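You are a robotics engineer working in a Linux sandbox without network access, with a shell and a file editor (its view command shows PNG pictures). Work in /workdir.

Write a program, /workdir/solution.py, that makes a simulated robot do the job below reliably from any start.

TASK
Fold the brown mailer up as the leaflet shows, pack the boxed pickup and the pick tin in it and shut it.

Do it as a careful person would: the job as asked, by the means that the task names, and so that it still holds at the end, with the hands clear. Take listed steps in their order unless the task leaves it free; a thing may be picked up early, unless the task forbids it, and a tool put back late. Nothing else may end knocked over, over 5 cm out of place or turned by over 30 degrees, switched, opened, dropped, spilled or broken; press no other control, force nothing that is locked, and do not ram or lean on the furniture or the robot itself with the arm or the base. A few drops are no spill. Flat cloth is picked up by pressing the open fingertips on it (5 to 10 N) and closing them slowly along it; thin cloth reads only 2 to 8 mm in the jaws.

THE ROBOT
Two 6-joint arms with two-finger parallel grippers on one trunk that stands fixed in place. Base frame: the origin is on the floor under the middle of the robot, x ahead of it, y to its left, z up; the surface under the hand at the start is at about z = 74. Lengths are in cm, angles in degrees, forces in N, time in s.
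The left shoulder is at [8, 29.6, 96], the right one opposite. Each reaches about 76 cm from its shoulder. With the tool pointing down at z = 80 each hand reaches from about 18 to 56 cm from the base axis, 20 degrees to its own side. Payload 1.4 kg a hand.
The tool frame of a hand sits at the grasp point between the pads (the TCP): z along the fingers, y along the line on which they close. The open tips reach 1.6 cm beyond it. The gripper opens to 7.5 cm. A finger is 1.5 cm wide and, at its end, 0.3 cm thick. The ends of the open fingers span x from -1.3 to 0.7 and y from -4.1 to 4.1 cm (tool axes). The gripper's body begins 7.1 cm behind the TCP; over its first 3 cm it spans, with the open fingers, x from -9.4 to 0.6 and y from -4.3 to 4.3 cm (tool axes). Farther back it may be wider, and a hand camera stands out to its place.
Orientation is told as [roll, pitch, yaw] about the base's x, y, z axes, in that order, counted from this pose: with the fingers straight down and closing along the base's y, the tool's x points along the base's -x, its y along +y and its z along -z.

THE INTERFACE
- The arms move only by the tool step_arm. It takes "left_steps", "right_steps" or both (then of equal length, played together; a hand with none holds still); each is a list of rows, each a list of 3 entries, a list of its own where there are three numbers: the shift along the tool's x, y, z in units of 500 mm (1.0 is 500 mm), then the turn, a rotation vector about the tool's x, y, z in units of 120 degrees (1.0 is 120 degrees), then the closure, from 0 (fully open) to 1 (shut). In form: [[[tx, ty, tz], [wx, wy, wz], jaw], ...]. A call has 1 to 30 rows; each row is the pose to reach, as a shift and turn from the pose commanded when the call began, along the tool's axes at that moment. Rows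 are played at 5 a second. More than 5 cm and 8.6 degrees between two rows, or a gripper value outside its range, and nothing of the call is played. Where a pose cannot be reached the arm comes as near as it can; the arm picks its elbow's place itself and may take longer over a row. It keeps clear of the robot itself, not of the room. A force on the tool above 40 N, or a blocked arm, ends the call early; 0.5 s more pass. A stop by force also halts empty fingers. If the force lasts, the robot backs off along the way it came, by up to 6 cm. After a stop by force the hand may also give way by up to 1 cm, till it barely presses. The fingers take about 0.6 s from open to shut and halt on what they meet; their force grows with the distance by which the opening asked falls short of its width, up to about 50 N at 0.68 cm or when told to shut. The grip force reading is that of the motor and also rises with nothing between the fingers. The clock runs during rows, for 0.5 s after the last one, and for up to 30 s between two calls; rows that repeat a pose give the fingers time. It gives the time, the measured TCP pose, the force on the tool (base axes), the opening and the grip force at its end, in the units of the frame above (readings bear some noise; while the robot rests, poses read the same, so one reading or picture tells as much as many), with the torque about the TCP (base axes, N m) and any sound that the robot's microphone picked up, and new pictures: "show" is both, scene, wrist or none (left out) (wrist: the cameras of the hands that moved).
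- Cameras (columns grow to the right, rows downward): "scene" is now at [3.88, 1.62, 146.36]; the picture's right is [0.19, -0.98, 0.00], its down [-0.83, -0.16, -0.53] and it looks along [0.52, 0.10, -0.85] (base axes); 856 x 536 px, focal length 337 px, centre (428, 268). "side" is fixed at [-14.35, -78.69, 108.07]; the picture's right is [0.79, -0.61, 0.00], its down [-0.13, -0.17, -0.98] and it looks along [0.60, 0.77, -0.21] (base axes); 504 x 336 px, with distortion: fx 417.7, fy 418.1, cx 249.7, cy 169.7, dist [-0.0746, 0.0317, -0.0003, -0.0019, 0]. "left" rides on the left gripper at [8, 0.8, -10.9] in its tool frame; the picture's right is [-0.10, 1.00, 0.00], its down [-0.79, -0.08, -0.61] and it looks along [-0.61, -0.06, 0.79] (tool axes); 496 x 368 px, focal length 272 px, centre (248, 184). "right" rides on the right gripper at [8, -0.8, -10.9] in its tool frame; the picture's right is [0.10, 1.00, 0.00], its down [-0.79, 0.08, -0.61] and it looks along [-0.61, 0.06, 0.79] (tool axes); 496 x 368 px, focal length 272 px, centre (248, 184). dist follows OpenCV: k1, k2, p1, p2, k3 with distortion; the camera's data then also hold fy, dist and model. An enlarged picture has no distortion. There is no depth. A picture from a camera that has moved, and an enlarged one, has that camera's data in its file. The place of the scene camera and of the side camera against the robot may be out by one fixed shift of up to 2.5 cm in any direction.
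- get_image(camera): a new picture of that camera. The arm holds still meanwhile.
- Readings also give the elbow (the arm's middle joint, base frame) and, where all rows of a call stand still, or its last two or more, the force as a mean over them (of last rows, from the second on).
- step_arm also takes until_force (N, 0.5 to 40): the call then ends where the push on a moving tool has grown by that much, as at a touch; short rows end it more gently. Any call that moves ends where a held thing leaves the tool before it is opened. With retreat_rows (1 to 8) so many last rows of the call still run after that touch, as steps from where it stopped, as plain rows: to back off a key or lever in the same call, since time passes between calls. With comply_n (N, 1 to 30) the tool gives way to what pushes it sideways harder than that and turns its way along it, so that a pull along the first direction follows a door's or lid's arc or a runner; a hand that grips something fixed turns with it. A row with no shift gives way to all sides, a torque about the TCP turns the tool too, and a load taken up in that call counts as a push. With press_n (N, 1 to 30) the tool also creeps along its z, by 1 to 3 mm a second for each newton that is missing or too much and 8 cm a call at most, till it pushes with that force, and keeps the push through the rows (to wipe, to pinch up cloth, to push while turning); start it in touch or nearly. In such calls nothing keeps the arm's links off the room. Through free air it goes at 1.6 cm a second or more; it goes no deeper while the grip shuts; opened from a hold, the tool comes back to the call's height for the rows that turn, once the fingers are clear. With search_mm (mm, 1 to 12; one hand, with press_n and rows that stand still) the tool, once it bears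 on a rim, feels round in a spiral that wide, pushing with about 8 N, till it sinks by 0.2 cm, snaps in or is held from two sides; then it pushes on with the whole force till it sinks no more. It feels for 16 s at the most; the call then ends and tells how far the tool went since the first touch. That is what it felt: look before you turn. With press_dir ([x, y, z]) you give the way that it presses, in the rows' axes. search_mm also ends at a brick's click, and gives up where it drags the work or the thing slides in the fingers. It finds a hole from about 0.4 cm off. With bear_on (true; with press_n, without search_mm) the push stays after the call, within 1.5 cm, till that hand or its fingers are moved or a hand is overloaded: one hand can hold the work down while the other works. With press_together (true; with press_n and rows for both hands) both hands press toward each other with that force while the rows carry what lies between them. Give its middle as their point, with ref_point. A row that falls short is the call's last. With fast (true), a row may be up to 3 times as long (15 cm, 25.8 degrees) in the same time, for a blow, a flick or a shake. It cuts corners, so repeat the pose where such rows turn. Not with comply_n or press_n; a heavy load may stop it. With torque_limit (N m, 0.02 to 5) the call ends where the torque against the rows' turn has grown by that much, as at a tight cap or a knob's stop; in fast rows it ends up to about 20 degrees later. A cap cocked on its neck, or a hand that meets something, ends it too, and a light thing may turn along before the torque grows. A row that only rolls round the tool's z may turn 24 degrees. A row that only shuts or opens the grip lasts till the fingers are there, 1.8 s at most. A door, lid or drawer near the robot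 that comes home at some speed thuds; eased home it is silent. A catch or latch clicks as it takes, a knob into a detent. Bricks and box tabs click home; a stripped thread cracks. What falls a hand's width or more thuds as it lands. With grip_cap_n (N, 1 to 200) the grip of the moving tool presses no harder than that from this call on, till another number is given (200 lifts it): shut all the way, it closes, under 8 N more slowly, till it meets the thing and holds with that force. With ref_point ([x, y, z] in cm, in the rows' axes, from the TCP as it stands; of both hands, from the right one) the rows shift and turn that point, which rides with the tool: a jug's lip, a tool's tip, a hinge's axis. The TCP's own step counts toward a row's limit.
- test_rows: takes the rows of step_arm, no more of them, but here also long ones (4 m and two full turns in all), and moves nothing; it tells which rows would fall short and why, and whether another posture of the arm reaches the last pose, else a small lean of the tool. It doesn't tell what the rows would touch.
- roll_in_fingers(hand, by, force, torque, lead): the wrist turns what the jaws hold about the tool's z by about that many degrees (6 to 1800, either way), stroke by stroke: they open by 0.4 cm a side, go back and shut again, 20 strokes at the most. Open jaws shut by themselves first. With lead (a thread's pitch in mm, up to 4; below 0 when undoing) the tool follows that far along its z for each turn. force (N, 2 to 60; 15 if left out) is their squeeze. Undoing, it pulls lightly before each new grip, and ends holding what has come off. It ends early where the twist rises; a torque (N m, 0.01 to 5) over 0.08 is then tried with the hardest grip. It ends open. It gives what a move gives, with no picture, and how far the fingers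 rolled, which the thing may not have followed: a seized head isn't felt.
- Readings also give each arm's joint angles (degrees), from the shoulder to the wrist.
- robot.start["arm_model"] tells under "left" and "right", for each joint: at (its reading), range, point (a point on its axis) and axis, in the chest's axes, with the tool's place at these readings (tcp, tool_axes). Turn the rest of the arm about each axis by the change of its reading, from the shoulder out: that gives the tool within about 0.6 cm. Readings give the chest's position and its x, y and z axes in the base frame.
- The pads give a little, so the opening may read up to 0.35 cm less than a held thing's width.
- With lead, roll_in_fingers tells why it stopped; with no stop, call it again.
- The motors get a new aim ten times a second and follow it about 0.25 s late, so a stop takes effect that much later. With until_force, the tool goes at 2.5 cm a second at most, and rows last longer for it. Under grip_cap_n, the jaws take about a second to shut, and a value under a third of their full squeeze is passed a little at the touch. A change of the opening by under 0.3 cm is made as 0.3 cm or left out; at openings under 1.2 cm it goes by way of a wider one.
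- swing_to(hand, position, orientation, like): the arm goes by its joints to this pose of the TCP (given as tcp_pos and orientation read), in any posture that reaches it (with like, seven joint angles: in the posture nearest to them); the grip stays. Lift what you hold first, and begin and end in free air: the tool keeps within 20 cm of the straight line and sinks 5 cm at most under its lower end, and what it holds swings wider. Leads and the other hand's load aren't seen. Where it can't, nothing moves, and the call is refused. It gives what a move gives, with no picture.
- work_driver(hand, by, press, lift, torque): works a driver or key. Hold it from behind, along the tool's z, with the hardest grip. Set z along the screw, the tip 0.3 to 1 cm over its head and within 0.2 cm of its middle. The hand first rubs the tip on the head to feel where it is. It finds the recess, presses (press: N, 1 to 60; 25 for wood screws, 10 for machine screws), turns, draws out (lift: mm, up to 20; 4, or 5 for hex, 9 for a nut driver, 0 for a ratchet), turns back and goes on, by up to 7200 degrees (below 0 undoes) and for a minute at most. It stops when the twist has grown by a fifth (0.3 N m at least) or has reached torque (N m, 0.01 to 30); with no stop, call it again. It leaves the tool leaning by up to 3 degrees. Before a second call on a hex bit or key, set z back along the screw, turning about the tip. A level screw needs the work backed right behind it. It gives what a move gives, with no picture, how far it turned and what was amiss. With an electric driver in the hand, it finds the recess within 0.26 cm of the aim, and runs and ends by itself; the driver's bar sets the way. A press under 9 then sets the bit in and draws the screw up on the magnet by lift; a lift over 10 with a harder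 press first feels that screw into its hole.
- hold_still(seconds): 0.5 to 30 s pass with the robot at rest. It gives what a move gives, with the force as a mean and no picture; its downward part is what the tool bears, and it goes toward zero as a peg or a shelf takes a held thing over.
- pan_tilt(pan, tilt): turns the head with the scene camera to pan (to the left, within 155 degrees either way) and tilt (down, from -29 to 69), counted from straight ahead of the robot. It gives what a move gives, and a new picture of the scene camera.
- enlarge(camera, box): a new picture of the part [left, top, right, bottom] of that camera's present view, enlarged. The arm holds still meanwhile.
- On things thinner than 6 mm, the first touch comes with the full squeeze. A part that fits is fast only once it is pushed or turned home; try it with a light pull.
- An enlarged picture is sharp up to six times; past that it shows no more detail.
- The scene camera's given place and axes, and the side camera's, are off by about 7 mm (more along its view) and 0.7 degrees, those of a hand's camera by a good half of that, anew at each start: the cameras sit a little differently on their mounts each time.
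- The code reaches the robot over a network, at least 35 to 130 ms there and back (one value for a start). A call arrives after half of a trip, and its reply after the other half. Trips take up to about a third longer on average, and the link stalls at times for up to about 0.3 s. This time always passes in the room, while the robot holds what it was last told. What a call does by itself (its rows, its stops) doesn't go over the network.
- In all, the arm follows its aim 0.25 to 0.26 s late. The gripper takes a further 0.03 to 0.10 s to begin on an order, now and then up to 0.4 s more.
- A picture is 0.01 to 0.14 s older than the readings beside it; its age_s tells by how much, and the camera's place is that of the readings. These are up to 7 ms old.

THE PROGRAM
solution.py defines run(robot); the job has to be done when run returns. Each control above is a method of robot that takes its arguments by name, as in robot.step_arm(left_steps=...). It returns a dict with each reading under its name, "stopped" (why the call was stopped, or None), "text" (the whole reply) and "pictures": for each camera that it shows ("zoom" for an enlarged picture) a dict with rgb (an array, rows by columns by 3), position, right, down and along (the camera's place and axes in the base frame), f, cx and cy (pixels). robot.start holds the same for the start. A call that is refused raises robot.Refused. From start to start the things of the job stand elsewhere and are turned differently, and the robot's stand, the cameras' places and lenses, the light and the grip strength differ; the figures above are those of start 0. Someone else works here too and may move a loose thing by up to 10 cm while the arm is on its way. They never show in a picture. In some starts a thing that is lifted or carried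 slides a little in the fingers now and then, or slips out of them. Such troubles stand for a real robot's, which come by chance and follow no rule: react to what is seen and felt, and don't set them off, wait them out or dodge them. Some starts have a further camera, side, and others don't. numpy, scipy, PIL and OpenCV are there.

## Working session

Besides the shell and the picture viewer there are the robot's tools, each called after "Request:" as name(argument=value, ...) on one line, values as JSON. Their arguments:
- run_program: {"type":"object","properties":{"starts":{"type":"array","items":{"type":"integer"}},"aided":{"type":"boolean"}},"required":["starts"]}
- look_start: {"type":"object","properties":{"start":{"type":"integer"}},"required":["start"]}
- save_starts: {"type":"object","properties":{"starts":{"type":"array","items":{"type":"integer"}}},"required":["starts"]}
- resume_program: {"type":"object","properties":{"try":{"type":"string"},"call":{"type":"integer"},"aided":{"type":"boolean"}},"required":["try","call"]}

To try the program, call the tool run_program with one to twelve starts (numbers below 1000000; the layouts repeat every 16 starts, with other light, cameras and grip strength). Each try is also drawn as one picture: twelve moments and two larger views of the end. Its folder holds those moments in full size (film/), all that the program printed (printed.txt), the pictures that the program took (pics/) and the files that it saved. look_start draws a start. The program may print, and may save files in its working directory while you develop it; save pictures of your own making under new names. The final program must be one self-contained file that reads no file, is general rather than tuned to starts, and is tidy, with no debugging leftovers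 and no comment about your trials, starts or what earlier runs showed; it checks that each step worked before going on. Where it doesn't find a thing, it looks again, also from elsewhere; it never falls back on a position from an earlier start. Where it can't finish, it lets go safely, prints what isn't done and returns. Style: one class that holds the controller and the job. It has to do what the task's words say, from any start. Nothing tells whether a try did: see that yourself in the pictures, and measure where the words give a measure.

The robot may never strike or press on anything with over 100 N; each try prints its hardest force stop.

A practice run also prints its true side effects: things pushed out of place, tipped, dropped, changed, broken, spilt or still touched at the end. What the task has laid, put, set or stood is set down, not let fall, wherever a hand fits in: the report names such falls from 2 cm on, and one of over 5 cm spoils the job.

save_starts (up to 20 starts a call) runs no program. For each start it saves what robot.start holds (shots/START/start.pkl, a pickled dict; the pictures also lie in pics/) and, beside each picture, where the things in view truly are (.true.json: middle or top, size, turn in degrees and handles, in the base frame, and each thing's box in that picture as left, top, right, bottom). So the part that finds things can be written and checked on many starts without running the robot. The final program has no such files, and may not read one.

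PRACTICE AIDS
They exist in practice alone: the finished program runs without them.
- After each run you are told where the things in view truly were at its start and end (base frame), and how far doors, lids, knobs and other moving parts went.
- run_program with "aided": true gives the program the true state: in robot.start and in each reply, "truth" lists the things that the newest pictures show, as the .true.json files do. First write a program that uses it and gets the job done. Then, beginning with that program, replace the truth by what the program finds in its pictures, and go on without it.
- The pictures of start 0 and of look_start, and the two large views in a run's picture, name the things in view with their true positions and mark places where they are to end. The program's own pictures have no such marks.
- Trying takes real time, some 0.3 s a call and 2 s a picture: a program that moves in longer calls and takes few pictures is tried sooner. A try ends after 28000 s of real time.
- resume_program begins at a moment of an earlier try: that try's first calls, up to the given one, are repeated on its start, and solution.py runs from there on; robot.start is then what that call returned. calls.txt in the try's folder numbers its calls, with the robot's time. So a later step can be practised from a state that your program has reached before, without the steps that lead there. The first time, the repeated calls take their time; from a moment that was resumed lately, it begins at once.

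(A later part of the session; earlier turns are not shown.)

```bash
cd /workdir && cat src/00_head.py src/10_motion.py
```

```text
"""Fold the brown mailer, pack the boxed pickup and the pick tin in it, and shut it.

Lengths are in cm and angles in degrees. The mailer's frame has its origin on the table under the
middle of the floor panel, X to the right, Y toward the lid and Z up.
"""
import re
from collections import namedtuple

import cv2
import numpy as np
from scipy.optimize import least_squares
from scipy.spatial.transform import Rotation

RIGHT, LEFT = 1, -1
NAME = {RIGHT: 'right', LEFT: 'left'}
TABLE = 74.0
UP = np.array([0.0, 0.0, 1.0])
FINGERS_DOWN = np.diag([-1.0, 1.0, -1.0])
TIP = np.array([0.1, 0.0, 1.6])
PALM = np.array([0.7, 0.0, -6.0])  # the edge between the fingers
CAMERA = np.array([8.0, 0.0, -12.5])  # from the fingertips
WRIST = np.array([-4.3, 0.0, -19.0])
DECK_EDGE = 18.5  # the nearest that a hand's camera may come, for the robot's own body
OPEN = 7.5
CELL = 0.5
MAP = np.stack(np.meshgrid(np.arange(0, 95, CELL), np.arange(-75, 75, CELL), TABLE, indexing='ij'), -1)[:, :, 0]
CARD = 0.3
EAR_IN = 75
K = [1, 0.6, 0.06, 0.4, 1.0]
HINGE = np.array([0.0, 5.64, 7.05])  # the lid's, when the walls stand

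# Stages of rolling a side: the outer wall's angle, the fold over it, where the fingertip bears on
# the inner wall, the hand's lean and its opening.
ROLL = ((6, 25, 5, 52, 0), (15, 37, 5.3, 55, 0), (30, 42, 5.5, 60, 2), (45, 48, 5.5, 62, 5), (60, 55, 5.5, 62, 7.5),
        (75, 62, 5.5, 58, 7.5), (86, 72, 5.3, 50, 7.5), (84, 84, 5, 42, 7.5), (80, 90, 4.6, 38, 7.5),
        (82, 100, 4.5, 33, 7.5), (83, 112, 4.4, 28, 7.5), (84, 124, 4.3, 20, 6.5), (86, 136, 4.2, 12, 5),
        (88, 150, 4, 5, 3.6))

# Where the hands look at the flat blank from: the fingertips' place (ahead, aside, up) and grip()'s angles.
SIGHTS = (((2, 17, 12), 90, 0, 0), ((2, 15, 11), 90, 20, 45), ((-2, 15, 11), 130, 35, 0), ((-5, 14, 12), 175, 30, 0),
          ((6, 16, 9), 90, 15, 10), ((0, 14, 13), 90, 50, 10), ((-2, 15, 12), 170, 25, -40))
WIDE = (40, 40, 25, 15, 8, 4, 3, 3)  # how many pixels away a fit seeks edges, round by round

# Each hand's item: its name, its size (a round one has no length), the height of the fingertips on it,
# how much nearer than its middle they take it, and where they put it in the mailer.
Item = namedtuple('Item', 'name length width height grip_height nearer berth')
ITEM = {RIGHT: Item('pick tin', 0, 5.4, 1.7, 0.55, 0, (3.2, -0.1)),
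        LEFT: Item('boxed pickup', 9, 5, 2.7, 1.2, 0.5, (-3.2, -0.2))}

# A waypoint of the fingertips: speed is in cm a row, force is what the hand is to push with there, by that part.
Way = namedtuple('Way', 'point axes gap speed force part', defaults=(0.0, 3.0, (0, 0, 0), TIP))


def vec(*values):
    return np.array(values, float)


def unit(v):
    return v / (np.linalg.norm(v, axis=-1, keepdims=True) + 1e-12)


def turn(v):
    return cv2.Rodrigues(np.radians(np.asarray(v, float)))[0]


def turn_of(matrix):
    return np.degrees(Rotation.from_matrix(matrix).as_rotvec())


def sin(a):
    return np.sin(np.radians(a))


def cos(a):
    return np.cos(np.radians(a))


def atan2(y, x):
    return np.degrees(np.arctan2(y, x))


def wrap(a):
    return (a + 180) % 360 - 180


def tool(fin=90, back=0, side=0):
    """Fingers down with their broad part toward the heading fin; the wrist then leans away from
    that heading by back, and to the right of it by side."""
    return turn([0, 0, fin]) @ turn([side, 0, 0]) @ turn([0, -back, 0]) @ FINGERS_DOWN


def grip(hand, fin=90, back=0, side=0):
    """tool() as told for the right hand, mirrored for the left one."""
    return tool(fin, back, side) if hand == RIGHT else tool(180 - fin, back, -side)


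SQUARE = turn([0, 0, -90])  # the mailer's axes when its lid points away from the robot

# The arm: base turn, upper arm, forearm and wrist link (from the vertical), wrist swing and roll.
UPPER_ARM, FOREARM, WRIST_LINK = 26.4, 25.23, 7.38
WRIST_TO_TCP = vec(4.34, 0, 16.67)
STIFFNESS = vec(250, 300, 220, 15, 14, 9)  # N m a radian
JOINT_STEPS = np.eye(6) + np.pad(np.triu(np.ones((3, 3)), 1), (1, 2))  # how each motor changes those angles


def shoulder(hand):
    return vec(6, -30 * hand, 96)


def joints_of(hand, position, axes):
    """The joint angles for a TCP pose, and how many degrees they keep from the nearest limit."""
    wrist = position - axes @ WRIST_TO_TCP - shoulder(hand)
    heading = atan2(wrist[1], wrist[0])
    local = turn([0, 0, -heading]) @ axes
    link = atan2(local[0, 2], local[2, 2]) % 360
    swing = -np.degrees(np.arcsin(np.clip(local[1, 2], -1, 1)))
    roll = atan2(local[1, 0], local[1, 1])
    out = np.hypot(wrist[0], wrist[1]) - 2 - WRIST_LINK * sin(link)
    up = wrist[2] - WRIST_LINK * cos(link)
    bend = (out ** 2 + up ** 2 - UPPER_ARM ** 2 - FOREARM ** 2) / (2 * UPPER_ARM * FOREARM)
    elbow = np.degrees(np.arccos(np.clip(bend, -1, 1)))
    upper = atan2(out, up) - atan2(FOREARM * sin(elbow), UPPER_ARM + FOREARM * cos(elbow))
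    slack = min(elbow - 12 - 100 * max(bend - 1, 0), 161 - elbow, 88 - abs(link - upper - elbow - 13.75),
                88 - abs(swing), 118 - abs(roll), upper + 88)
    return vec(heading, upper, upper + elbow, link, swing, roll), slack


def pose_of(hand, q):
    out = 2 + UPPER_ARM * sin(q[1]) + FOREARM * sin(q[2]) + WRIST_LINK * sin(q[3])
    up = UPPER_ARM * cos(q[1]) + FOREARM * cos(q[2]) + WRIST_LINK * cos(q[3])
    axes = turn([0, 0, q[0]]) @ turn([0, q[3], 0]) @ turn([q[4], 0, 0]) @ turn([0, 0, q[5]])
    return shoulder(hand) + vec(out * cos(q[0]), out * sin(q[0]), up) + axes @ WRIST_TO_TCP, axes


def turned_by(hand, position, axes, change):
    """A TCP pose after the motors have turned by change."""
    q, _ = joints_of(hand, position, axes)
    before, after = pose_of(hand, q), pose_of(hand, q + change @ JOINT_STEPS)
    return position + after[0] - before[0], after[1] @ before[1].T @ axes


def pushing(hand, position, axes, force, part):
    """The command that makes the soft joints push with force when the hand is held at this pose."""
    if not np.any(force):
        return position, axes
    nudged = [turned_by(hand, position, axes, step) for step in np.degrees(1e-4) * np.eye(6)]
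    torques = np.array([p - position + (a - axes) @ part for p, a in nudged]) / 1e-4 @ force / 100
    return turned_by(hand, position, axes, np.degrees(torques / STIFFNESS))


def room(hand, points, axes):
    """The least margin, in degrees of a joint, that an arm keeps with its fingertips at these points."""
    behind = min(-5, (axes @ CAMERA)[0], (axes @ WRIST)[0] - 2)
    return min(min(joints_of(hand, point - axes @ TIP, axes)[1], 5 * (point[0] + behind - DECK_EDGE)) for point in points)


def easiest(hand, points, options):
    """The first of these tool axes that leaves the arm room at all points, or else the roomiest."""
    return max(options, key=lambda axes: min(room(hand, points, axes), 15))


def clearance(axes, gap):
    """How far the lowest corner of the fingertips lies below their middle."""
    return 0.6 * abs(axes[2, 0]) + (gap / 2 + 0.3) * abs(axes[2, 1])


def blank_panels():
    """The flat blank: for each panel its parent, a point of its crease, the way that it extends
    from there, and its convex outline, which begins and ends on the crease."""
    def both_halves(points):
        return points + [(-x, y) for x, y in reversed(points)]

    panels = {
        'floor': (None, (0, 0), (0, 1), both_halves([(9.33, -5.64), (9.33, 5.64)])),
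        'front': ('floor', (0, -5.64), (0, -1), both_halves([(9, -5.64), (9, -12.45)])),
        'back': ('floor', (0, 5.64), (0, 1), both_halves([(9, 5.64), (9, 12.54)])),
        'lid': ('back', (0, 12.54), (0, 1), both_halves([(8.2, 12.54), (8.2, 23.53)])),
        'tuck': ('lid', (0, 23.53), (0, 1), both_halves(
            [(7.7, 23.53), (7.7, 27.65), (7.5, 28.5), (7.1, 29.1), (6.5, 29.5), (5.7, 29.65)]))}
    ear = [(9, 5.8), (14.05, 5.8), (14.05, 10.7), (11.6, 12.03), (9, 12.24)]
    wing = [(8.2, 12.7), (10.2, 13.3), (11.4, 14.1), (12.2, 14.9), (14.05, 17.3), (14.05, 20.6), (8.2, 22.8)]
    for s in (RIGHT, LEFT):
        for name, parent, outline in (
                ('front ear', 'front', [(x, -y) for x, y in ear]),
                ('back ear', 'back', ear),
                ('wing', 'lid', wing),
                ('outer', 'floor', [(9.33, -5.72), (16.23, -5.72), (16.23, 5.72), (9.33, 5.72)]),
                ('top', ('outer', s), [(16.23, -5.28), (16.92, -5.28), (16.92, 5.28), (16.23, 5.28)]),
                ('inner', ('top', s), [(16.92, -5.28), (23.58, -5.02), (23.58, 5.02), (16.92, 5.28)])):
            panels[name, s] = (parent, (s * outline[0][0], 0), (s, 0), [(s * x, y) for x, y in outline])
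    return panels


def outline_samples(panels, step=0.45):
    """Points along the panels' edges: the panel, the point and the edge's outward normal."""
    owners, points, normals = [], [], []
    for index, (name, (_, _, _, outline)) in enumerate(panels.items()):
        corners = np.array(outline, float)
        for a, b in zip(corners, np.roll(corners, -1, 0)):
            normal = unit(vec(b[1] - a[1], a[0] - b[0]))
            normal *= np.sign(normal @ (a - corners.mean(0)))
            count = max(1, int(np.linalg.norm(b - a) / step))
            for share in (np.arange(count) + 0.5) / count:
                x, y = a + (b - a) * share
                on_notch = y < -12.4 and abs(x) < 1.3
                on_tab = abs(x) > 23.5 and 1.8 < abs(y) < 4.1
                if not (on_notch or on_tab):
                    owners.append(index)
                    points.append((x, y, 0))
                    normals.append((*normal, 0))
    return np.array(owners), np.array(points), np.array(normals)


PANELS = blank_panels()
MIDDLE = vec(0, 4.6, 0)  # of the smallest circle round the flat blank
INDEX = {name: i for i, name in enumerate(PANELS)}
PARENT = [INDEX.get(panel[0]) for panel in PANELS.values()]
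CREASE = np.array([(*panel[1], 0) for panel in PANELS.values()], float)
CREASE_AXIS = np.cross([(*panel[2], 0) for panel in PANELS.values()], UP)
OUTLINE = [np.array([(x, y, 0) for x, y in panel[3]], float) for panel in PANELS.values()]
EDGE_OWNER, EDGE_POINT, EDGE_NORMAL = outline_samples(PANELS)
CARRIED_BY = np.eye(len(PANELS), dtype=bool)
for _child, _parent in enumerate(PARENT[1:], 1):
    CARRIED_BY[_child] |= CARRIED_BY[_parent]


def shape_of(blank):
    """Each panel's rotation and shift from flat coordinates, for blank = (x, y, yaw, creases...)."""
    turns, shifts = [turn([0, 0, blank[2]])], [vec(blank[0], blank[1], TABLE + CARD / 2)]
    for i, parent in enumerate(PARENT[1:], 1):
        turns.append(turns[parent] @ turn(CREASE_AXIS[i] * blank[2 + i]))
        shifts.append(shifts[parent] + (turns[parent] - turns[i]) @ CREASE[i])
    return np.array(turns), np.array(shifts)


def panel_hits(shape, eye, points):
    """For rays from eye through points: the nearest panel met, and where (1 is at the point)."""
    nearest, panel = np.full(len(points), np.inf), np.full(len(points), -1)
    for i, (axes, shift) in enumerate(zip(*shape)):
        start, rays = (eye - shift) @ axes, (points - eye) @ axes
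        reach = -start[2] / np.where(np.abs(rays[:, 2]) < 1e-9, 1e-9, rays[:, 2])
        hit = start[:2] + reach[:, None] * rays[:, :2]
        corners = OUTLINE[i][:, :2]
        along = np.roll(corners, -1, 0) - corners
        cross = along[:, 0] * (hit[:, 1:] - corners[:, 1]) - along[:, 1] * (hit[:, :1] - corners[:, 0])
        better = ((cross > 0).all(1) | (cross < 0).all(1)) & (reach > 0) & (reach < nearest)
        nearest[better], panel[better] = reach[better], i
    return panel, nearest


def project(view, points):
    local = (np.asarray(points, float) - view['eye']) @ view['axes']
    return view['centre'] + view['f'] * local[..., :2] / np.maximum(local[..., 2:], 0.1)


def unproject(view, pixels, height):
    """Where the rays through pixels meet the level that lies height over the table."""
    flat = (np.asarray(pixels, float) - view['centre']) / view['f']
    rays = np.concatenate([flat, np.ones_like(flat[..., :1])], -1) @ view['axes'].T
    return view['eye'] + rays * (TABLE + height - view['eye'][2]) / np.minimum(rays[..., 2:], -1e-3)


def cells_of(points):
    """Base coordinates as pixels of the map."""
    return (np.asarray(points)[..., 1::-1] - MAP[0, 0, 1::-1]) / CELL + 0.5


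def filled(outlines, size=MAP.shape[:2]):
    """A mask of the convex hulls of these groups of pixels."""
    mask = np.zeros(size, np.uint8)
    for pixels in outlines:
        cv2.fillConvexPoly(mask, cv2.convexHull(np.round(8 * np.clip(pixels - 0.5, -4e3, 4e3)).astype(np.int32)), 1, shift=3)
    return mask > 0


def distance_to(mask):
    """How far each cell of the map lies from a mask; inside it, below zero."""
    outside, inside = (cv2.distanceTransform(m.astype(np.uint8), cv2.DIST_L2, 5) for m in (~mask, mask))
    return np.clip((outside - inside) * CELL, -99, 99)


def patches(mask):
    """The pixels of each connected part of a mask, the largest first."""
    count, labels, stats, _ = cv2.connectedComponentsWithStats(mask.astype(np.uint8))
    return [np.argwhere(labels == i)[:, ::-1] + 0.5 for i in 1 + np.argsort(-stats[1:count, cv2.CC_STAT_AREA])[:20]]


def sample(image, pixels):
    pixels = np.clip(pixels - 0.5, -9, 9999).astype(np.float32)
    return cv2.remap(image, pixels[..., 0], pixels[..., 1], cv2.INTER_LINEAR,
                     borderMode=cv2.BORDER_CONSTANT, borderValue=(np.nan,) * 4)


# The estimate: each arm's errors (joint zeros, their slopes, its stand, its camera's mount), the
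# scene camera's error, and the blank's place and crease angles.
ARM_SPREAD = np.r_[0.7, 1.5, 1.5, 4, 2.5, 3.5, [0.4] * 6, 0.9, 0.9, 0.9, 0.6, 0.8, 0.5, [0.5] * 3, [0.45] * 3]
ARM = {RIGHT: slice(0, 24), LEFT: slice(24, 48)}
SCENE = slice(48, 54)
BLANK = slice(54, 56 + len(PANELS))
PLACE = np.arange(54, 57)
WORK_MIDDLE = vec(36, 0, 80)


def true_pose(hand, position, axes, errors):
    """Where a hand truly is when it reads this pose: its joints' zeros are off and its wrist sags."""
    q, _ = joints_of(hand, position, axes)
    middle = vec(45 * hand, 45, 140, 170, 0, 0)
    change = errors[:6] + errors[6:12] * np.radians(q - middle)
    change[3] += 0.5 * sin(q[3])
    change[4] += 0.3 * sin(q[4]) * cos(q[3])
    position, axes = turned_by(hand, position, axes, change)
    stand = turn(errors[15:18])
    return WORK_MIDDLE + stand @ (position - WORK_MIDDLE) + errors[12:15], stand @ axes


class Upset(Exception):
    """A step has gone wrong; a fresh look and another try may mend it."""


class Unfinished(Exception):
    """The job can't be finished; it carries what isn't done."""


class MailerJob:
    """The controller and the job."""

    def __init__(self, robot):
        self.robot = robot
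        self.reading = dict(robot.start)
        self.command = {hand: self.read_pose(hand) for hand in NAME}
        self.gap = {hand: self.reading[NAME[hand] + '_width'] for hand in NAME}
        spread = np.r_[ARM_SPREAD, ARM_SPREAD, [1.5] * 3, [0.7] * 3, 5, 5, 10, [0.2] * (len(PANELS) - 1)]
        self.state, self.doubt = np.zeros(len(spread)), np.diag(spread ** 2)
        self.scene = robot.start['pictures']['scene']
        self.carrying = False
        self.clicks = 0
        self.support = self.clearing = None
        self.unsure = set()

    # ------------------------------------------------------------------ moving

    def call(self, control, **arguments):
        reply = getattr(self.robot, control)(**arguments)
        self.reading.update(reply)
        self.clicks += ' '.join(re.findall('heard:.*', reply['text'])).count('click')
        return reply

    def read_pose(self, hand):
        angles = self.reading[NAME[hand] + '_orientation']
        axes = Rotation.from_euler('xyz', angles, degrees=True).as_matrix() @ FINGERS_DOWN
        return vec(*self.reading[NAME[hand] + '_tcp_pos']), axes

    def width(self, hand):
        return self.reading[NAME[hand] + '_width']

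    def frame(self):
        x, y, yaw = self.state[BLANK][:3]
        return vec(x, y, TABLE), turn([0, 0, yaw])

    def true_tip(self, hand):
        position, axes = true_pose(hand, *self.read_pose(hand), self.state[ARM[hand]])
        return position + axes @ TIP

    def tip(self, hand):
        """The point between a hand's fingertips and the tool's axes, in the mailer's frame."""
        position, axes = true_pose(hand, *self.read_pose(hand), self.state[ARM[hand]])
        origin, frame = self.frame()
        return (position + axes @ TIP - origin) @ frame, frame.T @ axes

    def at(self, point, axes, gap=0.0, speed=3.0, force=(0, 0, 0)):
        """A waypoint that is told in the mailer's frame."""
        origin, frame = self.frame()
        return Way(origin + frame @ point, frame @ axes, gap, speed, frame @ force)

    def aim(self, hand, point, axes):
        """The pose to command so that the fingertips truly come to point."""
        wanted = point - axes @ TIP
        position, turned = wanted, axes
        for _ in range(4):
            got, got_axes = true_pose(hand, position, turned, self.state[ARM[hand]])
            position, turned = position + wanted - got, axes @ got_axes.T @ turned
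        return position, turned

    @staticmethod
    def rows_between(start, end, speed):
        """Evenly spaced rows of (position, axes, gap) that take the fingertips along a straight line."""
        tips = [position + axes @ TIP for position, axes, _ in (start, end)]
        twist = turn_of(start[1].T @ end[1])
        count = int(max(np.linalg.norm(tips[1] - tips[0]) / speed, np.linalg.norm(twist) / min(8, 3 + 2 * speed))) + 1
        rows = []
        for share in np.arange(1, count + 1) / count:
            axes = start[1] @ turn(twist * share)
            rows.append((tips[0] + (tips[1] - tips[0]) * share - axes @ TIP, axes, start[2] + (end[2] - start[2]) * share))
        return rows

    def rows_to(self, hand, waypoints):
        rows = [(*self.command[hand], self.gap[hand])]
        for point, axes, gap, speed, force, part in waypoints:
            rows += self.rows_between(rows[-1], (*pushing(hand, *self.aim(hand, point, axes), force, part), gap), speed)
        return rows[1:]

    def move(self, paths, **options):
        """Play each hand's waypoints, both hands at once. Card that slips from between the fingers
        is no reason to stop."""
        rows = {hand: self.rows_to(hand, waypoints) for hand, waypoints in paths.items()}
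        while rows:
            count = min(30, max(map(len, rows.values())))
            parts = {hand: (path + path[-1:] * count)[:count] for hand, path in rows.items()}
            steps = {NAME[hand] + '_steps': [
                [((position - self.command[hand][0]) @ self.command[hand][1] / 50).tolist(),
                 (turn_of(self.command[hand][1].T @ axes) / 120).tolist(), float(np.clip(1 - gap / OPEN, 0, 1))]
                for position, axes, gap in part] for hand, part in parts.items()}
            reply = self.call('step_arm', **steps, **options)
            stop = reply['stopped'] or ''
            if stop:
                count = int((re.findall(r'row (\d+)', stop) or [count])[0])
            for hand, part in parts.items():
                self.command[hand], self.gap[hand] = part[count - 1][:2], part[count - 1][2]
            rows = {hand: path[count:] for hand, path in rows.items() if path[count:]}
            if 'held thing' in stop and not self.carrying:
                rows = {hand: self.rows_between((*self.read_pose(hand), self.gap[hand]), (*self.command[hand], self.gap[hand]), 2)
                        + rows.get(hand, []) for hand in NAME}
                self.command = {hand: self.read_pose(hand) for hand in NAME}
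            elif stop or 'out of reach' in reply['text']:
                self.command.update({hand: self.read_pose(hand) for hand in (NAME if stop else parts)})
                raise Upset(stop or 'a pose is out of reach')

    def go(self, hand, *waypoints, **options):
        self.move({hand: waypoints}, **options)

    def shut(self, hand, way, force):
        """Close the jaws at a waypoint until they rest, which takes a while on card that gives."""
        for _ in range(6):
            before = self.width(hand)
            self.go(hand, *[way._replace(gap=0)] * 3, grip_cap_n=force)
            if before - self.width(hand) < 0.15 or self.width(hand) < CARD + 0.1:
                break

    def wait(self, seconds):
        while seconds > 0:
            self.call('hold_still', seconds=float(np.clip(seconds, 0.5, 30)))
            seconds -= 30
```

```bash
cd /workdir && cat src/40_fold.py
```

```text
    # ------------------------------------------------------------------ folding

    def angle(self, panel):
        return self.state[BLANK][2 + INDEX[panel]]

    def place_of(self, panel, angles=()):
        """A panel's rotation and shift in the mailer's frame, with some creases set anew."""
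        blank = np.r_[0, 0, 0, self.state[BLANK][3:]]
        for name, value in dict(angles).items():
            blank[2 + INDEX[name]] = value
        turns, shifts = shape_of(blank)
        return turns[INDEX[panel]], shifts[INDEX[panel]] - TABLE * UP

    def hold_down(self, hand, spot, axes, gap=0.0, force=16, height=11):
        touch = vec(*spot, CARD + clearance(axes, gap) - 0.2)
        self.go(hand, self.at((*spot, height), axes, gap, 4.5), self.at(touch + 1.5 * UP, axes, gap),
                self.at(touch, axes, gap, 0.7), self.at(touch, axes, gap, 0.5, -force * UP))
        self.glance()

    def lift_off(self, hand, height=11):
        point, axes = self.tip(hand)
        return [self.at(point + UP * 1.5, axes, self.gap[hand], 1), self.at((*point[:2], max(height, point[2] + 2)), axes, self.gap[hand])]

    def by_flap(self, flap, reach, height, side, speed, inward=0, down=0):
        """A waypoint for the shut fingers' leading corner, reach outward of a flap's crease."""
        crease, outward, lean = flap
        axes = lean(side)
        return self.at(crease + (reach + 0.3) * outward + (height + clearance(axes, 0)) * UP, axes, 0, speed,
                       -inward * outward - down * UP)

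    def pry_up(self, hand, flap, length, force=9, last=40):
        """Push on a flat flap's edge and raise it by friction, so that its crease sets a little."""
        self.go(hand, self.by_flap(flap, length + 0.7, 1.5, -5, 3), self.by_flap(flap, length + 0.7, -0.1, -5, 0.5, 0, 11),
                self.by_flap(flap, length - 0.4, -0.1, -5, 0.7, force, 11), self.by_flap(flap, length - 0.4, -0.1, -5, 0.25, force, 3))
        path = [self.by_flap(flap, (length - 0.4) * cos(angle), (length - 0.4) * sin(angle), -5, 0.4,
                             force * cos(angle), force * sin(angle) - 3) for angle in np.linspace(0, last, 5)[1:]]
        self.go(hand, *path, *path[-1:] * 3)
        self.go(hand, self.by_flap(flap, length + 1.5, length * sin(last), 10, 1))

    def riding(self, panel, point, axes, angles):
        """The pose in the mailer's frame of something that is fixed to a panel, told in flat coordinates."""
        turned, shift = self.place_of(panel, angles)
        return turned @ point + shift, turned @ axes

    def behind_lid(self, hand, angle, tilt=0, aside=7, speed=1.5, radius=6.2):
        """A waypoint for the shut fingers behind the lid, with the back wall at angle and the floor
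        tilted up about the front crease. The lid's own crease gives a little."""
        lean = angle + tilt
        axes = grip(hand, 90, np.interp(lean, (0, 30, 90, 140), (10, 7, 2, -5)), np.interp(lean, (45, 75, 110, 140, 150), (78, 65, 45, 33, 22)))
        lid = angle + np.interp(radius, (0, 6.2), (0, min(8, 0.3 * lean)))
        point = vec(hand * aside, 11.28 + 6.9 * cos(angle) + radius * cos(lid) + 0.4 * sin(lid),
                    6.9 * sin(angle) + radius * sin(lid) - 0.4 * cos(lid))
        point = turn([tilt, 0, 0]) @ point + (0, -5.64, CARD / 2)
        return self.at(point, axes, 0, speed)

    def roll_up(self, flap, length, first, last, push=3):
        """Waypoints that raise a flap's lifted edge by friction and then push on its face."""
        crease, outward, lean = flap
        path = []
        for angle in np.linspace(first, last, 10):
            axes = lean(np.interp(angle, (25, 80), (8, 30)))
            along = cos(angle) * outward + sin(angle) * UP
            onward = cos(angle) * UP - sin(angle) * outward
            by_edge = length * along + min(1.6, length * sin(angle) - 0.5) * axes[:, 2] + 0.7 * axes[:, 1] * np.sign(axes[:, 1] @ outward)
            by_face = (length - 1.3) * along - 0.5 * onward
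            point = by_edge + (by_face - by_edge) * np.interp(angle, (60, 90), (0, 1))
            force = 2.5 * onward - np.interp(angle, (10, 70), (push, 0)) * along
            path.append(self.at(crease + point + CARD / 2 * UP, axes, 0, 0.8, force))
        return path

    def behind_ear(self, hand, wall, angle, radius=3.9, speed=1.0, push=2.0):
        """A waypoint for the shut fingers low on the outer face of a standing wall's ear."""
        toward = 1 if wall == 'front' else -1
        along, onward = vec(hand * cos(angle), toward * sin(angle), 0), vec(-hand * sin(angle), toward * cos(angle), 0)
        lean = 90 - self.angle(wall)
        point = vec(9 * hand, -toward * (5.64 + 2 * sin(lean)), 2.1 + radius * sin(angle) * sin(lean)) + radius * along - 0.6 * onward
        if wall == 'back':
            axes = grip(hand, 90, np.interp(angle, (20, 75, 130), (5, 28, 42)), np.interp(angle, (75, 130), (60, 50)))
        else:
            axes = grip(hand, 180, 40, np.interp(angle, (30, 110), (-18, 0)))
        return self.at(point, axes, 0, speed, push * onward)

    def rolling(self, hand, outer, fold, radius, lean, gap, speed=1.0):
        """A waypoint with the inner fingertip on a side's inner wall, when the outer wall stands
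        at outer and the inner wall is folded by fold."""
        def toward(angle):
            return vec(cos(angle), sin(angle))

        inner = (vec(9.33, CARD / 2) + 6.9 * toward(outer) + 0.69 * toward(outer + fold / 2)
                 + radius * toward(outer + fold) + 0.25 * toward(outer + fold - 90))
        middle = inner + gap / 2 * toward(-lean)
        return self.at((hand * middle[0], -1.6, middle[1]), grip(hand, 90, np.interp(outer, (15, 60), (15, 31)), lean), gap, speed)

    def on_ear(self, hand, wall, angle, gap, above=0.0, speed=1.0):
        ear, toward = (wall + ' ear', hand), 1 if wall == 'back' else -1
        point, _ = self.riding(ear, vec(12 * hand, 9.8 * toward, 0), np.eye(3), {wall: angle, ear: 88})
        return self.at(point + above * UP, grip(hand, 90, angle - 40 if wall == 'back' else 114 - max(angle, 76), 0), gap, speed)

    def square_wall(self, hand, wall):
        """Take a wall by its ear, stand it up until the ear meets the floor, and ease it back a little.
        Leaning out, it would raise its ears against a side's top; leaning in, it would stand under that."""
        first = self.angle(wall)
        self.go(hand, self.on_ear(hand, wall, first, 3.5, 7, 4), self.on_ear(hand, wall, first, 3.5, 0, 1.5))
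        self.shut(hand, self.on_ear(hand, wall, first, 0), 30)
        self.go(hand, *[self.on_ear(hand, wall, angle, 0, 0, 0.6) for angle in np.linspace(first, 97, 4)[1:]])
        (point, axes), outward = self.tip(hand), 1 if wall == 'front' else -1
        crease, asked, eased = vec(0, -5.64 * outward, CARD / 2), 0, 0
        while eased < 3.4 and asked < 11:
            asked += 4.2 - eased
            swing = turn([outward * asked, 0, 0])
            self.go(hand, self.at(crease + swing @ (point - crease), swing @ axes, 0, 0.3))
            eased = outward * turn_of(self.tip(hand)[1] @ axes.T)[0]
        self.go(hand, *[self.at(*self.tip(hand), 3.5)] * 3, self.on_ear(hand, wall, 87, 3.5, 7, 2))
        self.expect({wall: 87})

    def astride(self, hand, height, gap, force=0, speed=0.6, back=49, side=0):
        """A waypoint with the fingers on both faces of a side and the palm over its top."""
        point = (hand * (9.5 - max(gap, 1) / 2 - 4 * sin(side)), np.interp(back, (22, 49), (-1.4, 3)), height)
        return self.at(point, grip(hand, 90, back, side), gap, speed, -force * UP)._replace(part=PALM)

    def pinch_side(self, hand):
        """Close a rolled side. Its tabs drag on the floor, so the inner finger pushes low and rises as it does."""
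        self.go(hand, *[self.astride(hand, height, gap, 0, 0.6, 22, side) for height, gap, side in
                        ((2.6, 3.8, 0), (1.3, 3.8, -5), (1.3, 3.0, -9), (1.3, 2.4, -8))], grip_cap_n=200)
        self.go(hand, *[self.astride(hand, height, gap, 0, 0.6, 22, side) for height, gap, side in
                        ((1.4, 1.8, -5), (1.5, 1.3, -2), (1.5, 1.3, 0)) for _ in range(2)], grip_cap_n=25)
        self.shut(hand, self.astride(hand, 1.5, 0, back=22), 20)

    def press_tabs(self, hand):
        """With the palm on a rolled side's top, draw its tabs over the floor into their slots, and
        press until they click home."""
        before = self.clicks
        for gap, force in ((1.7, 4), (0.75, 4), (0.75, 4), (0.75, 12), (1.3, 20), (1.3, 26)):
            if self.clicks == before:
                self.go(hand, *[self.astride(hand, 2.6, gap, force)] * 3, grip_cap_n=30)
        if self.clicks > before:
            self.go(hand, *[self.astride(hand, 2.6, 1.3, 18)] * 3)
        self.go(hand, self.astride(hand, 3.3, self.gap[hand], 0, 1.5))
        return self.clicks > before

    def reaching(self, hand, points, fin, back, side):
        """The least backward lean, from back on, at which a hand reaches these points of the mailer's frame."""
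        origin, frame = self.frame()
        points = [origin + frame @ point for point in points]
        return next((lean for lean in range(back, 50, 3) if room(hand, points, frame @ grip(hand, fin, lean, side)) > 12), 50)

    def get_under_lid(self, hand):
        """Pry a wing up a little and slide the fingers under it."""
        back = self.reaching(-hand, [vec(0.5 * hand, 18.5, z) for z in (0, 8)], 90, 25, 15)
        self.hold_down(-hand, (0.5 * hand, 18.5), grip(-hand, 90, back, 15), height=8)
        back = self.reaching(hand, [vec(13 * hand, 18.7, z) for z in (0, 6)], 90, 18, -5)
        flap = (vec(8.2 * hand, 18.7, 0), vec(hand, 0, 0), lambda side: grip(hand, 90, back, side))
        self.go(hand, self.by_flap(flap, 7, 6, 0, 4.5))
        for _ in range(3):
            self.pry_up(hand, flap, 5.85)
            if self.raised(hand, ('wing', hand), 12) > 6:
                break
        self.go(hand, self.by_flap(flap, 7, 1.5, 40, 2), self.by_flap(flap, 6.8, 0.1, 40, 0.7),
                self.by_flap(flap, 4.4, 0.1, 52, 0.7), self.by_flap(flap, 4.7, 0.1, 55, 0.7))
        self.go(-hand, *self.lift_off(-hand, 5))

    def raise_back(self, hand):
        """Tilt the floor against the held front wall, so that that crease sets too; then sweep the
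        back wall over in two goes, for the holding hand has to get out of the lid's way."""
        self.get_under_lid(hand)
        self.expect({'back': 6})
        self.hold_down(-hand, (5 * hand, -8), grip(-hand, 180, 30, 15), height=5)
        tilting = [self.behind_lid(hand, min(10, tilt / 2), tilt, 9) for tilt in (8, 15, 22, 30, 38, 45)]
        self.go(hand, self.behind_lid(hand, 2, 5, 12.3, 1), self.behind_lid(hand, 3, 6, 9, 1), *tilting)
        self.wait(8)
        self.go(hand, *tilting[-2::-1])
        self.go(-hand, *self.lift_off(-hand, 7))
        self.expect({'front': 20, 'back': 10, 'lid': 3})
        self.hold_down(-hand, (4 * hand, -2), grip(-hand, 180, 28, -14), height=7)
        self.go(hand, *[self.behind_lid(hand, angle, 0, 9) for angle in range(15, 101, 10)])
        self.wait(4)
        self.go(hand, *[self.behind_lid(hand, angle, 0, 9) for angle in (90, 75, 60, 48)])
        self.go(-hand, *self.lift_off(-hand, 7))
        self.expect({'back': 52})
        self.hold_down(-hand, (-18.5 * hand, 0), grip(-hand, 180, 38, 0), OPEN, 22, 7)
        sweep = [self.behind_lid(hand, angle, 0, np.interp(angle, (55, 100), (9, 6))) for angle in range(55, 146, 10)]
        self.go(hand, *sweep)
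        self.wait(10)
        self.go(hand, *sweep[-2:1:-1], self.behind_lid(hand, 72, aside=17))
        self.move({each: self.lift_off(each) for each in NAME})
        self.expect({'back': 82, 'lid': 0})

    def by_wing(self, hand, back, wing, gap, above=0.0, speed=1.5):
        """A waypoint with the end of a wing between the jaws."""
        axes = turn([-90, 0, 0]) @ grip(hand, 180, 30, 0)
        point, axes = self.riding(('wing', hand), vec(12.8 * hand, 18 + above, 0), axes, {'back': back, 'lid': 0, ('wing', hand): wing})
        return self.at(point, axes, gap, speed)

    def crease_back(self, hand):
        """Press the back wall nearly flat, so that it will stay upright; then straighten the pried wing,
        which would be in the way of the side."""
        self.hold_down(-hand, (-18.5 * hand, 0), grip(-hand, 180, 38, 0), OPEN, 22, 9)
        first = self.angle('back') - 10
        self.go(hand, self.behind_lid(hand, first, aside=19, speed=4.5), self.behind_lid(hand, first, aside=6, speed=3),
                *[self.behind_lid(hand, angle, aside=6) for angle in (90, 100, 115)])
        self.go(hand, *[self.behind_lid(hand, angle, 0, 6, 1, -5.9 / cos(angle) - 6.9)._replace(force=-force * UP)
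                        for angle, force in ((122, 2), (130, 4), (140, 8), (148, 12), (155, 15))])
        self.wait(12)
        self.go(hand, *[self.behind_lid(hand, angle, 0, 6, 1, -0.7) for angle in (145, 130, 115, 100, 88)])
        self.go(hand, self.behind_lid(hand, 85, 0, 19, 3, 0))
        back, wing = 93, self.angle(('wing', hand))
        self.go(hand, self.by_wing(hand, back, wing, 4.5, 7, 4)._replace(point=self.at((19 * hand, 4, 18), np.eye(3)).point),
                self.by_wing(hand, back, wing, 4.5, 5), self.by_wing(hand, back, wing, 4.5))
        self.shut(hand, self.by_wing(hand, back, wing, 0), 40)
        self.go(hand, *[self.by_wing(hand, *angles, 0) for angles in ((108, 5), (118, -12), (118, -24))])
        self.wait(3)
        self.go(hand, *[self.by_wing(hand, *angles, 0) for angles in ((118, -12), (105, -2), (80, -2))])
        self.go(hand, *[self.by_wing(hand, 80, -2, 3)] * 3, self.at((18 * hand, 5, 14), grip(hand, 170, 30, 0), 3))
        self.go(-hand, *self.lift_off(-hand))
        self.expect({'back': 80, 'lid': 0, ('wing', hand): 0, 'front': 18, **{('back ear', side): -20 for side in NAME}})

    def on_front(self, hand, angle, force=0):
        """A waypoint with the shut fingers on the front wall's outer face; they push as steeply as friction allows."""
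        point = vec(2 * hand, -5.64 - 5.9 * cos(angle) - 0.4 * sin(angle), CARD / 2 + 5.9 * sin(angle) - 0.4 * cos(angle))
        axes = grip(hand, 180, 35, np.interp(angle, (110, 140), (-30, -39)))
        return self.at(point, axes, 0, 0.8, force * vec(0, sin(158 - angle), -cos(158 - angle)))

    def raise_front(self, hand):
        self.hold_down(-hand, (-2.3 * hand, 2.6), grip(-hand, 180, 42, -9), 0, 22)
        flap = (vec(2 * hand, -5.64, 0), vec(0, -1, 0), lambda side: grip(hand, 180, 33, -side))
        self.go(hand, self.by_flap(flap, 7.5, 9, 5, 4.5), self.by_flap(flap, 7.5, 1.0, 5, 1.5),
                *self.roll_up(flap, 6.81, self.angle('front') + 3, 100), self.on_front(hand, 115, 4))
        self.expect({'front': 112})
        self.glance()
        for angle, force in ((130, 7), (141, 11), (149, 14), (155, 15)):
            self.go(hand, self.on_front(hand, angle, force))
        self.wait(12)
        self.go(hand, *[self.on_front(hand, angle) for angle in (145, 135, 120, 105, 90, 80)])
        for each in (hand, -hand):
            self.go(each, *self.lift_off(each))
        self.expect({'front': 90, **{('front ear', side): -20 for side in NAME}})

    def fold_ears(self, hand):
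        self.hold_down(-hand, (-4 * hand, -1), grip(-hand, 180, 20, 0), 0, 20, 13)
        for wall in ('back', 'front'):
            ear = (wall + ' ear', hand)
            if self.angle(ear) > EAR_IN:
                continue
            first = min(self.angle(ear), 0) - 24
            outside = self.behind_ear(hand, wall, first + 3, 7, 3, 0)
            self.go(hand, outside._replace(point=outside.point + (0, -3 * hand, 9), speed=4.5), outside,
                    self.behind_ear(hand, wall, first, push=0), *[self.behind_ear(hand, wall, angle) for angle in np.linspace(first + 25, 155, 12)])
            self.wait(6)
            back = [self.behind_ear(hand, wall, angle, push=0) for angle in (140, 120, 100, 80, 65)]
            self.go(hand, *back, back[-1]._replace(point=back[-1].point + (0, -7 * hand, 5), speed=3))
            self.expect({ear: 88})
        for each in (hand, -hand):
            self.go(each, *self.lift_off(each, 13))

    def fold_side(self, hand):
        """Go under a side's end, stand its outer wall up, roll the inner wall over the ears and lock it."""
        first = not self.side_locked(-hand)
        self.hold_down(-hand, (-4.3 * hand, 0) if first else (-3 * hand, 0.5), grip(-hand, 90, 30, 12 if first else 4), 0, 20, 13)
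        flap = (vec(16.3 * hand, 0, 0), vec(hand, 0, 0), lambda side: grip(hand, 90, 15, side))
        self.go(hand, self.by_flap(flap, 8, 9, 0, 4.5))
        for _ in range(3):
            self.pry_up(hand, flap, 7.28, 9, 52)
            if self.raised(hand, ('inner', hand), 14) > 6:
                break
        if first:
            for wall in ('front', 'back'):
                self.square_wall(hand, wall)
        self.go(hand, self.by_flap(flap, 8.5, 9, 20, 4.5), self.by_flap(flap, 8.5, 1.5, 40, 2), self.by_flap(flap, 8.2, 0.1, 40, 0.7),
                self.by_flap(flap, 5.5, 0.1, 48, 0.7), *[self.rolling(hand, *stage) for stage in ROLL[:12]], grip_cap_n=200)
        self.expect({(part, hand): 90 for part in ('outer', 'top', 'inner')})
        self.go(-hand, *self.lift_off(-hand, 6), self.at((-9 * hand, -2, 14), grip(-hand, 130, 30, 10)))
        self.go(hand, *[self.rolling(hand, *stage) for stage in ROLL[12:]])
        self.pinch_side(hand)
        self.go(hand, *[self.astride(hand, 1.6, 1.9, back=22)] * 2, self.astride(hand, 2.6, 1.9, back=30), self.astride(hand, 3.3, 1.7))
        if not (self.press_tabs(hand) or self.press_tabs(hand)):
            raise Unfinished('no click')
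        self.go(hand, self.astride(hand, 3.3, 1, 0, 1.5)._replace(gap=3), self.astride(hand, 11, 1, 0, 2, 40)._replace(gap=3))
        self.expect({'front': 90, 'back': 90})

    def side_locked(self, hand):
        return self.angle(('outer', hand)) > 80 and self.angle(('top', hand)) + self.angle(('inner', hand)) > 165
```

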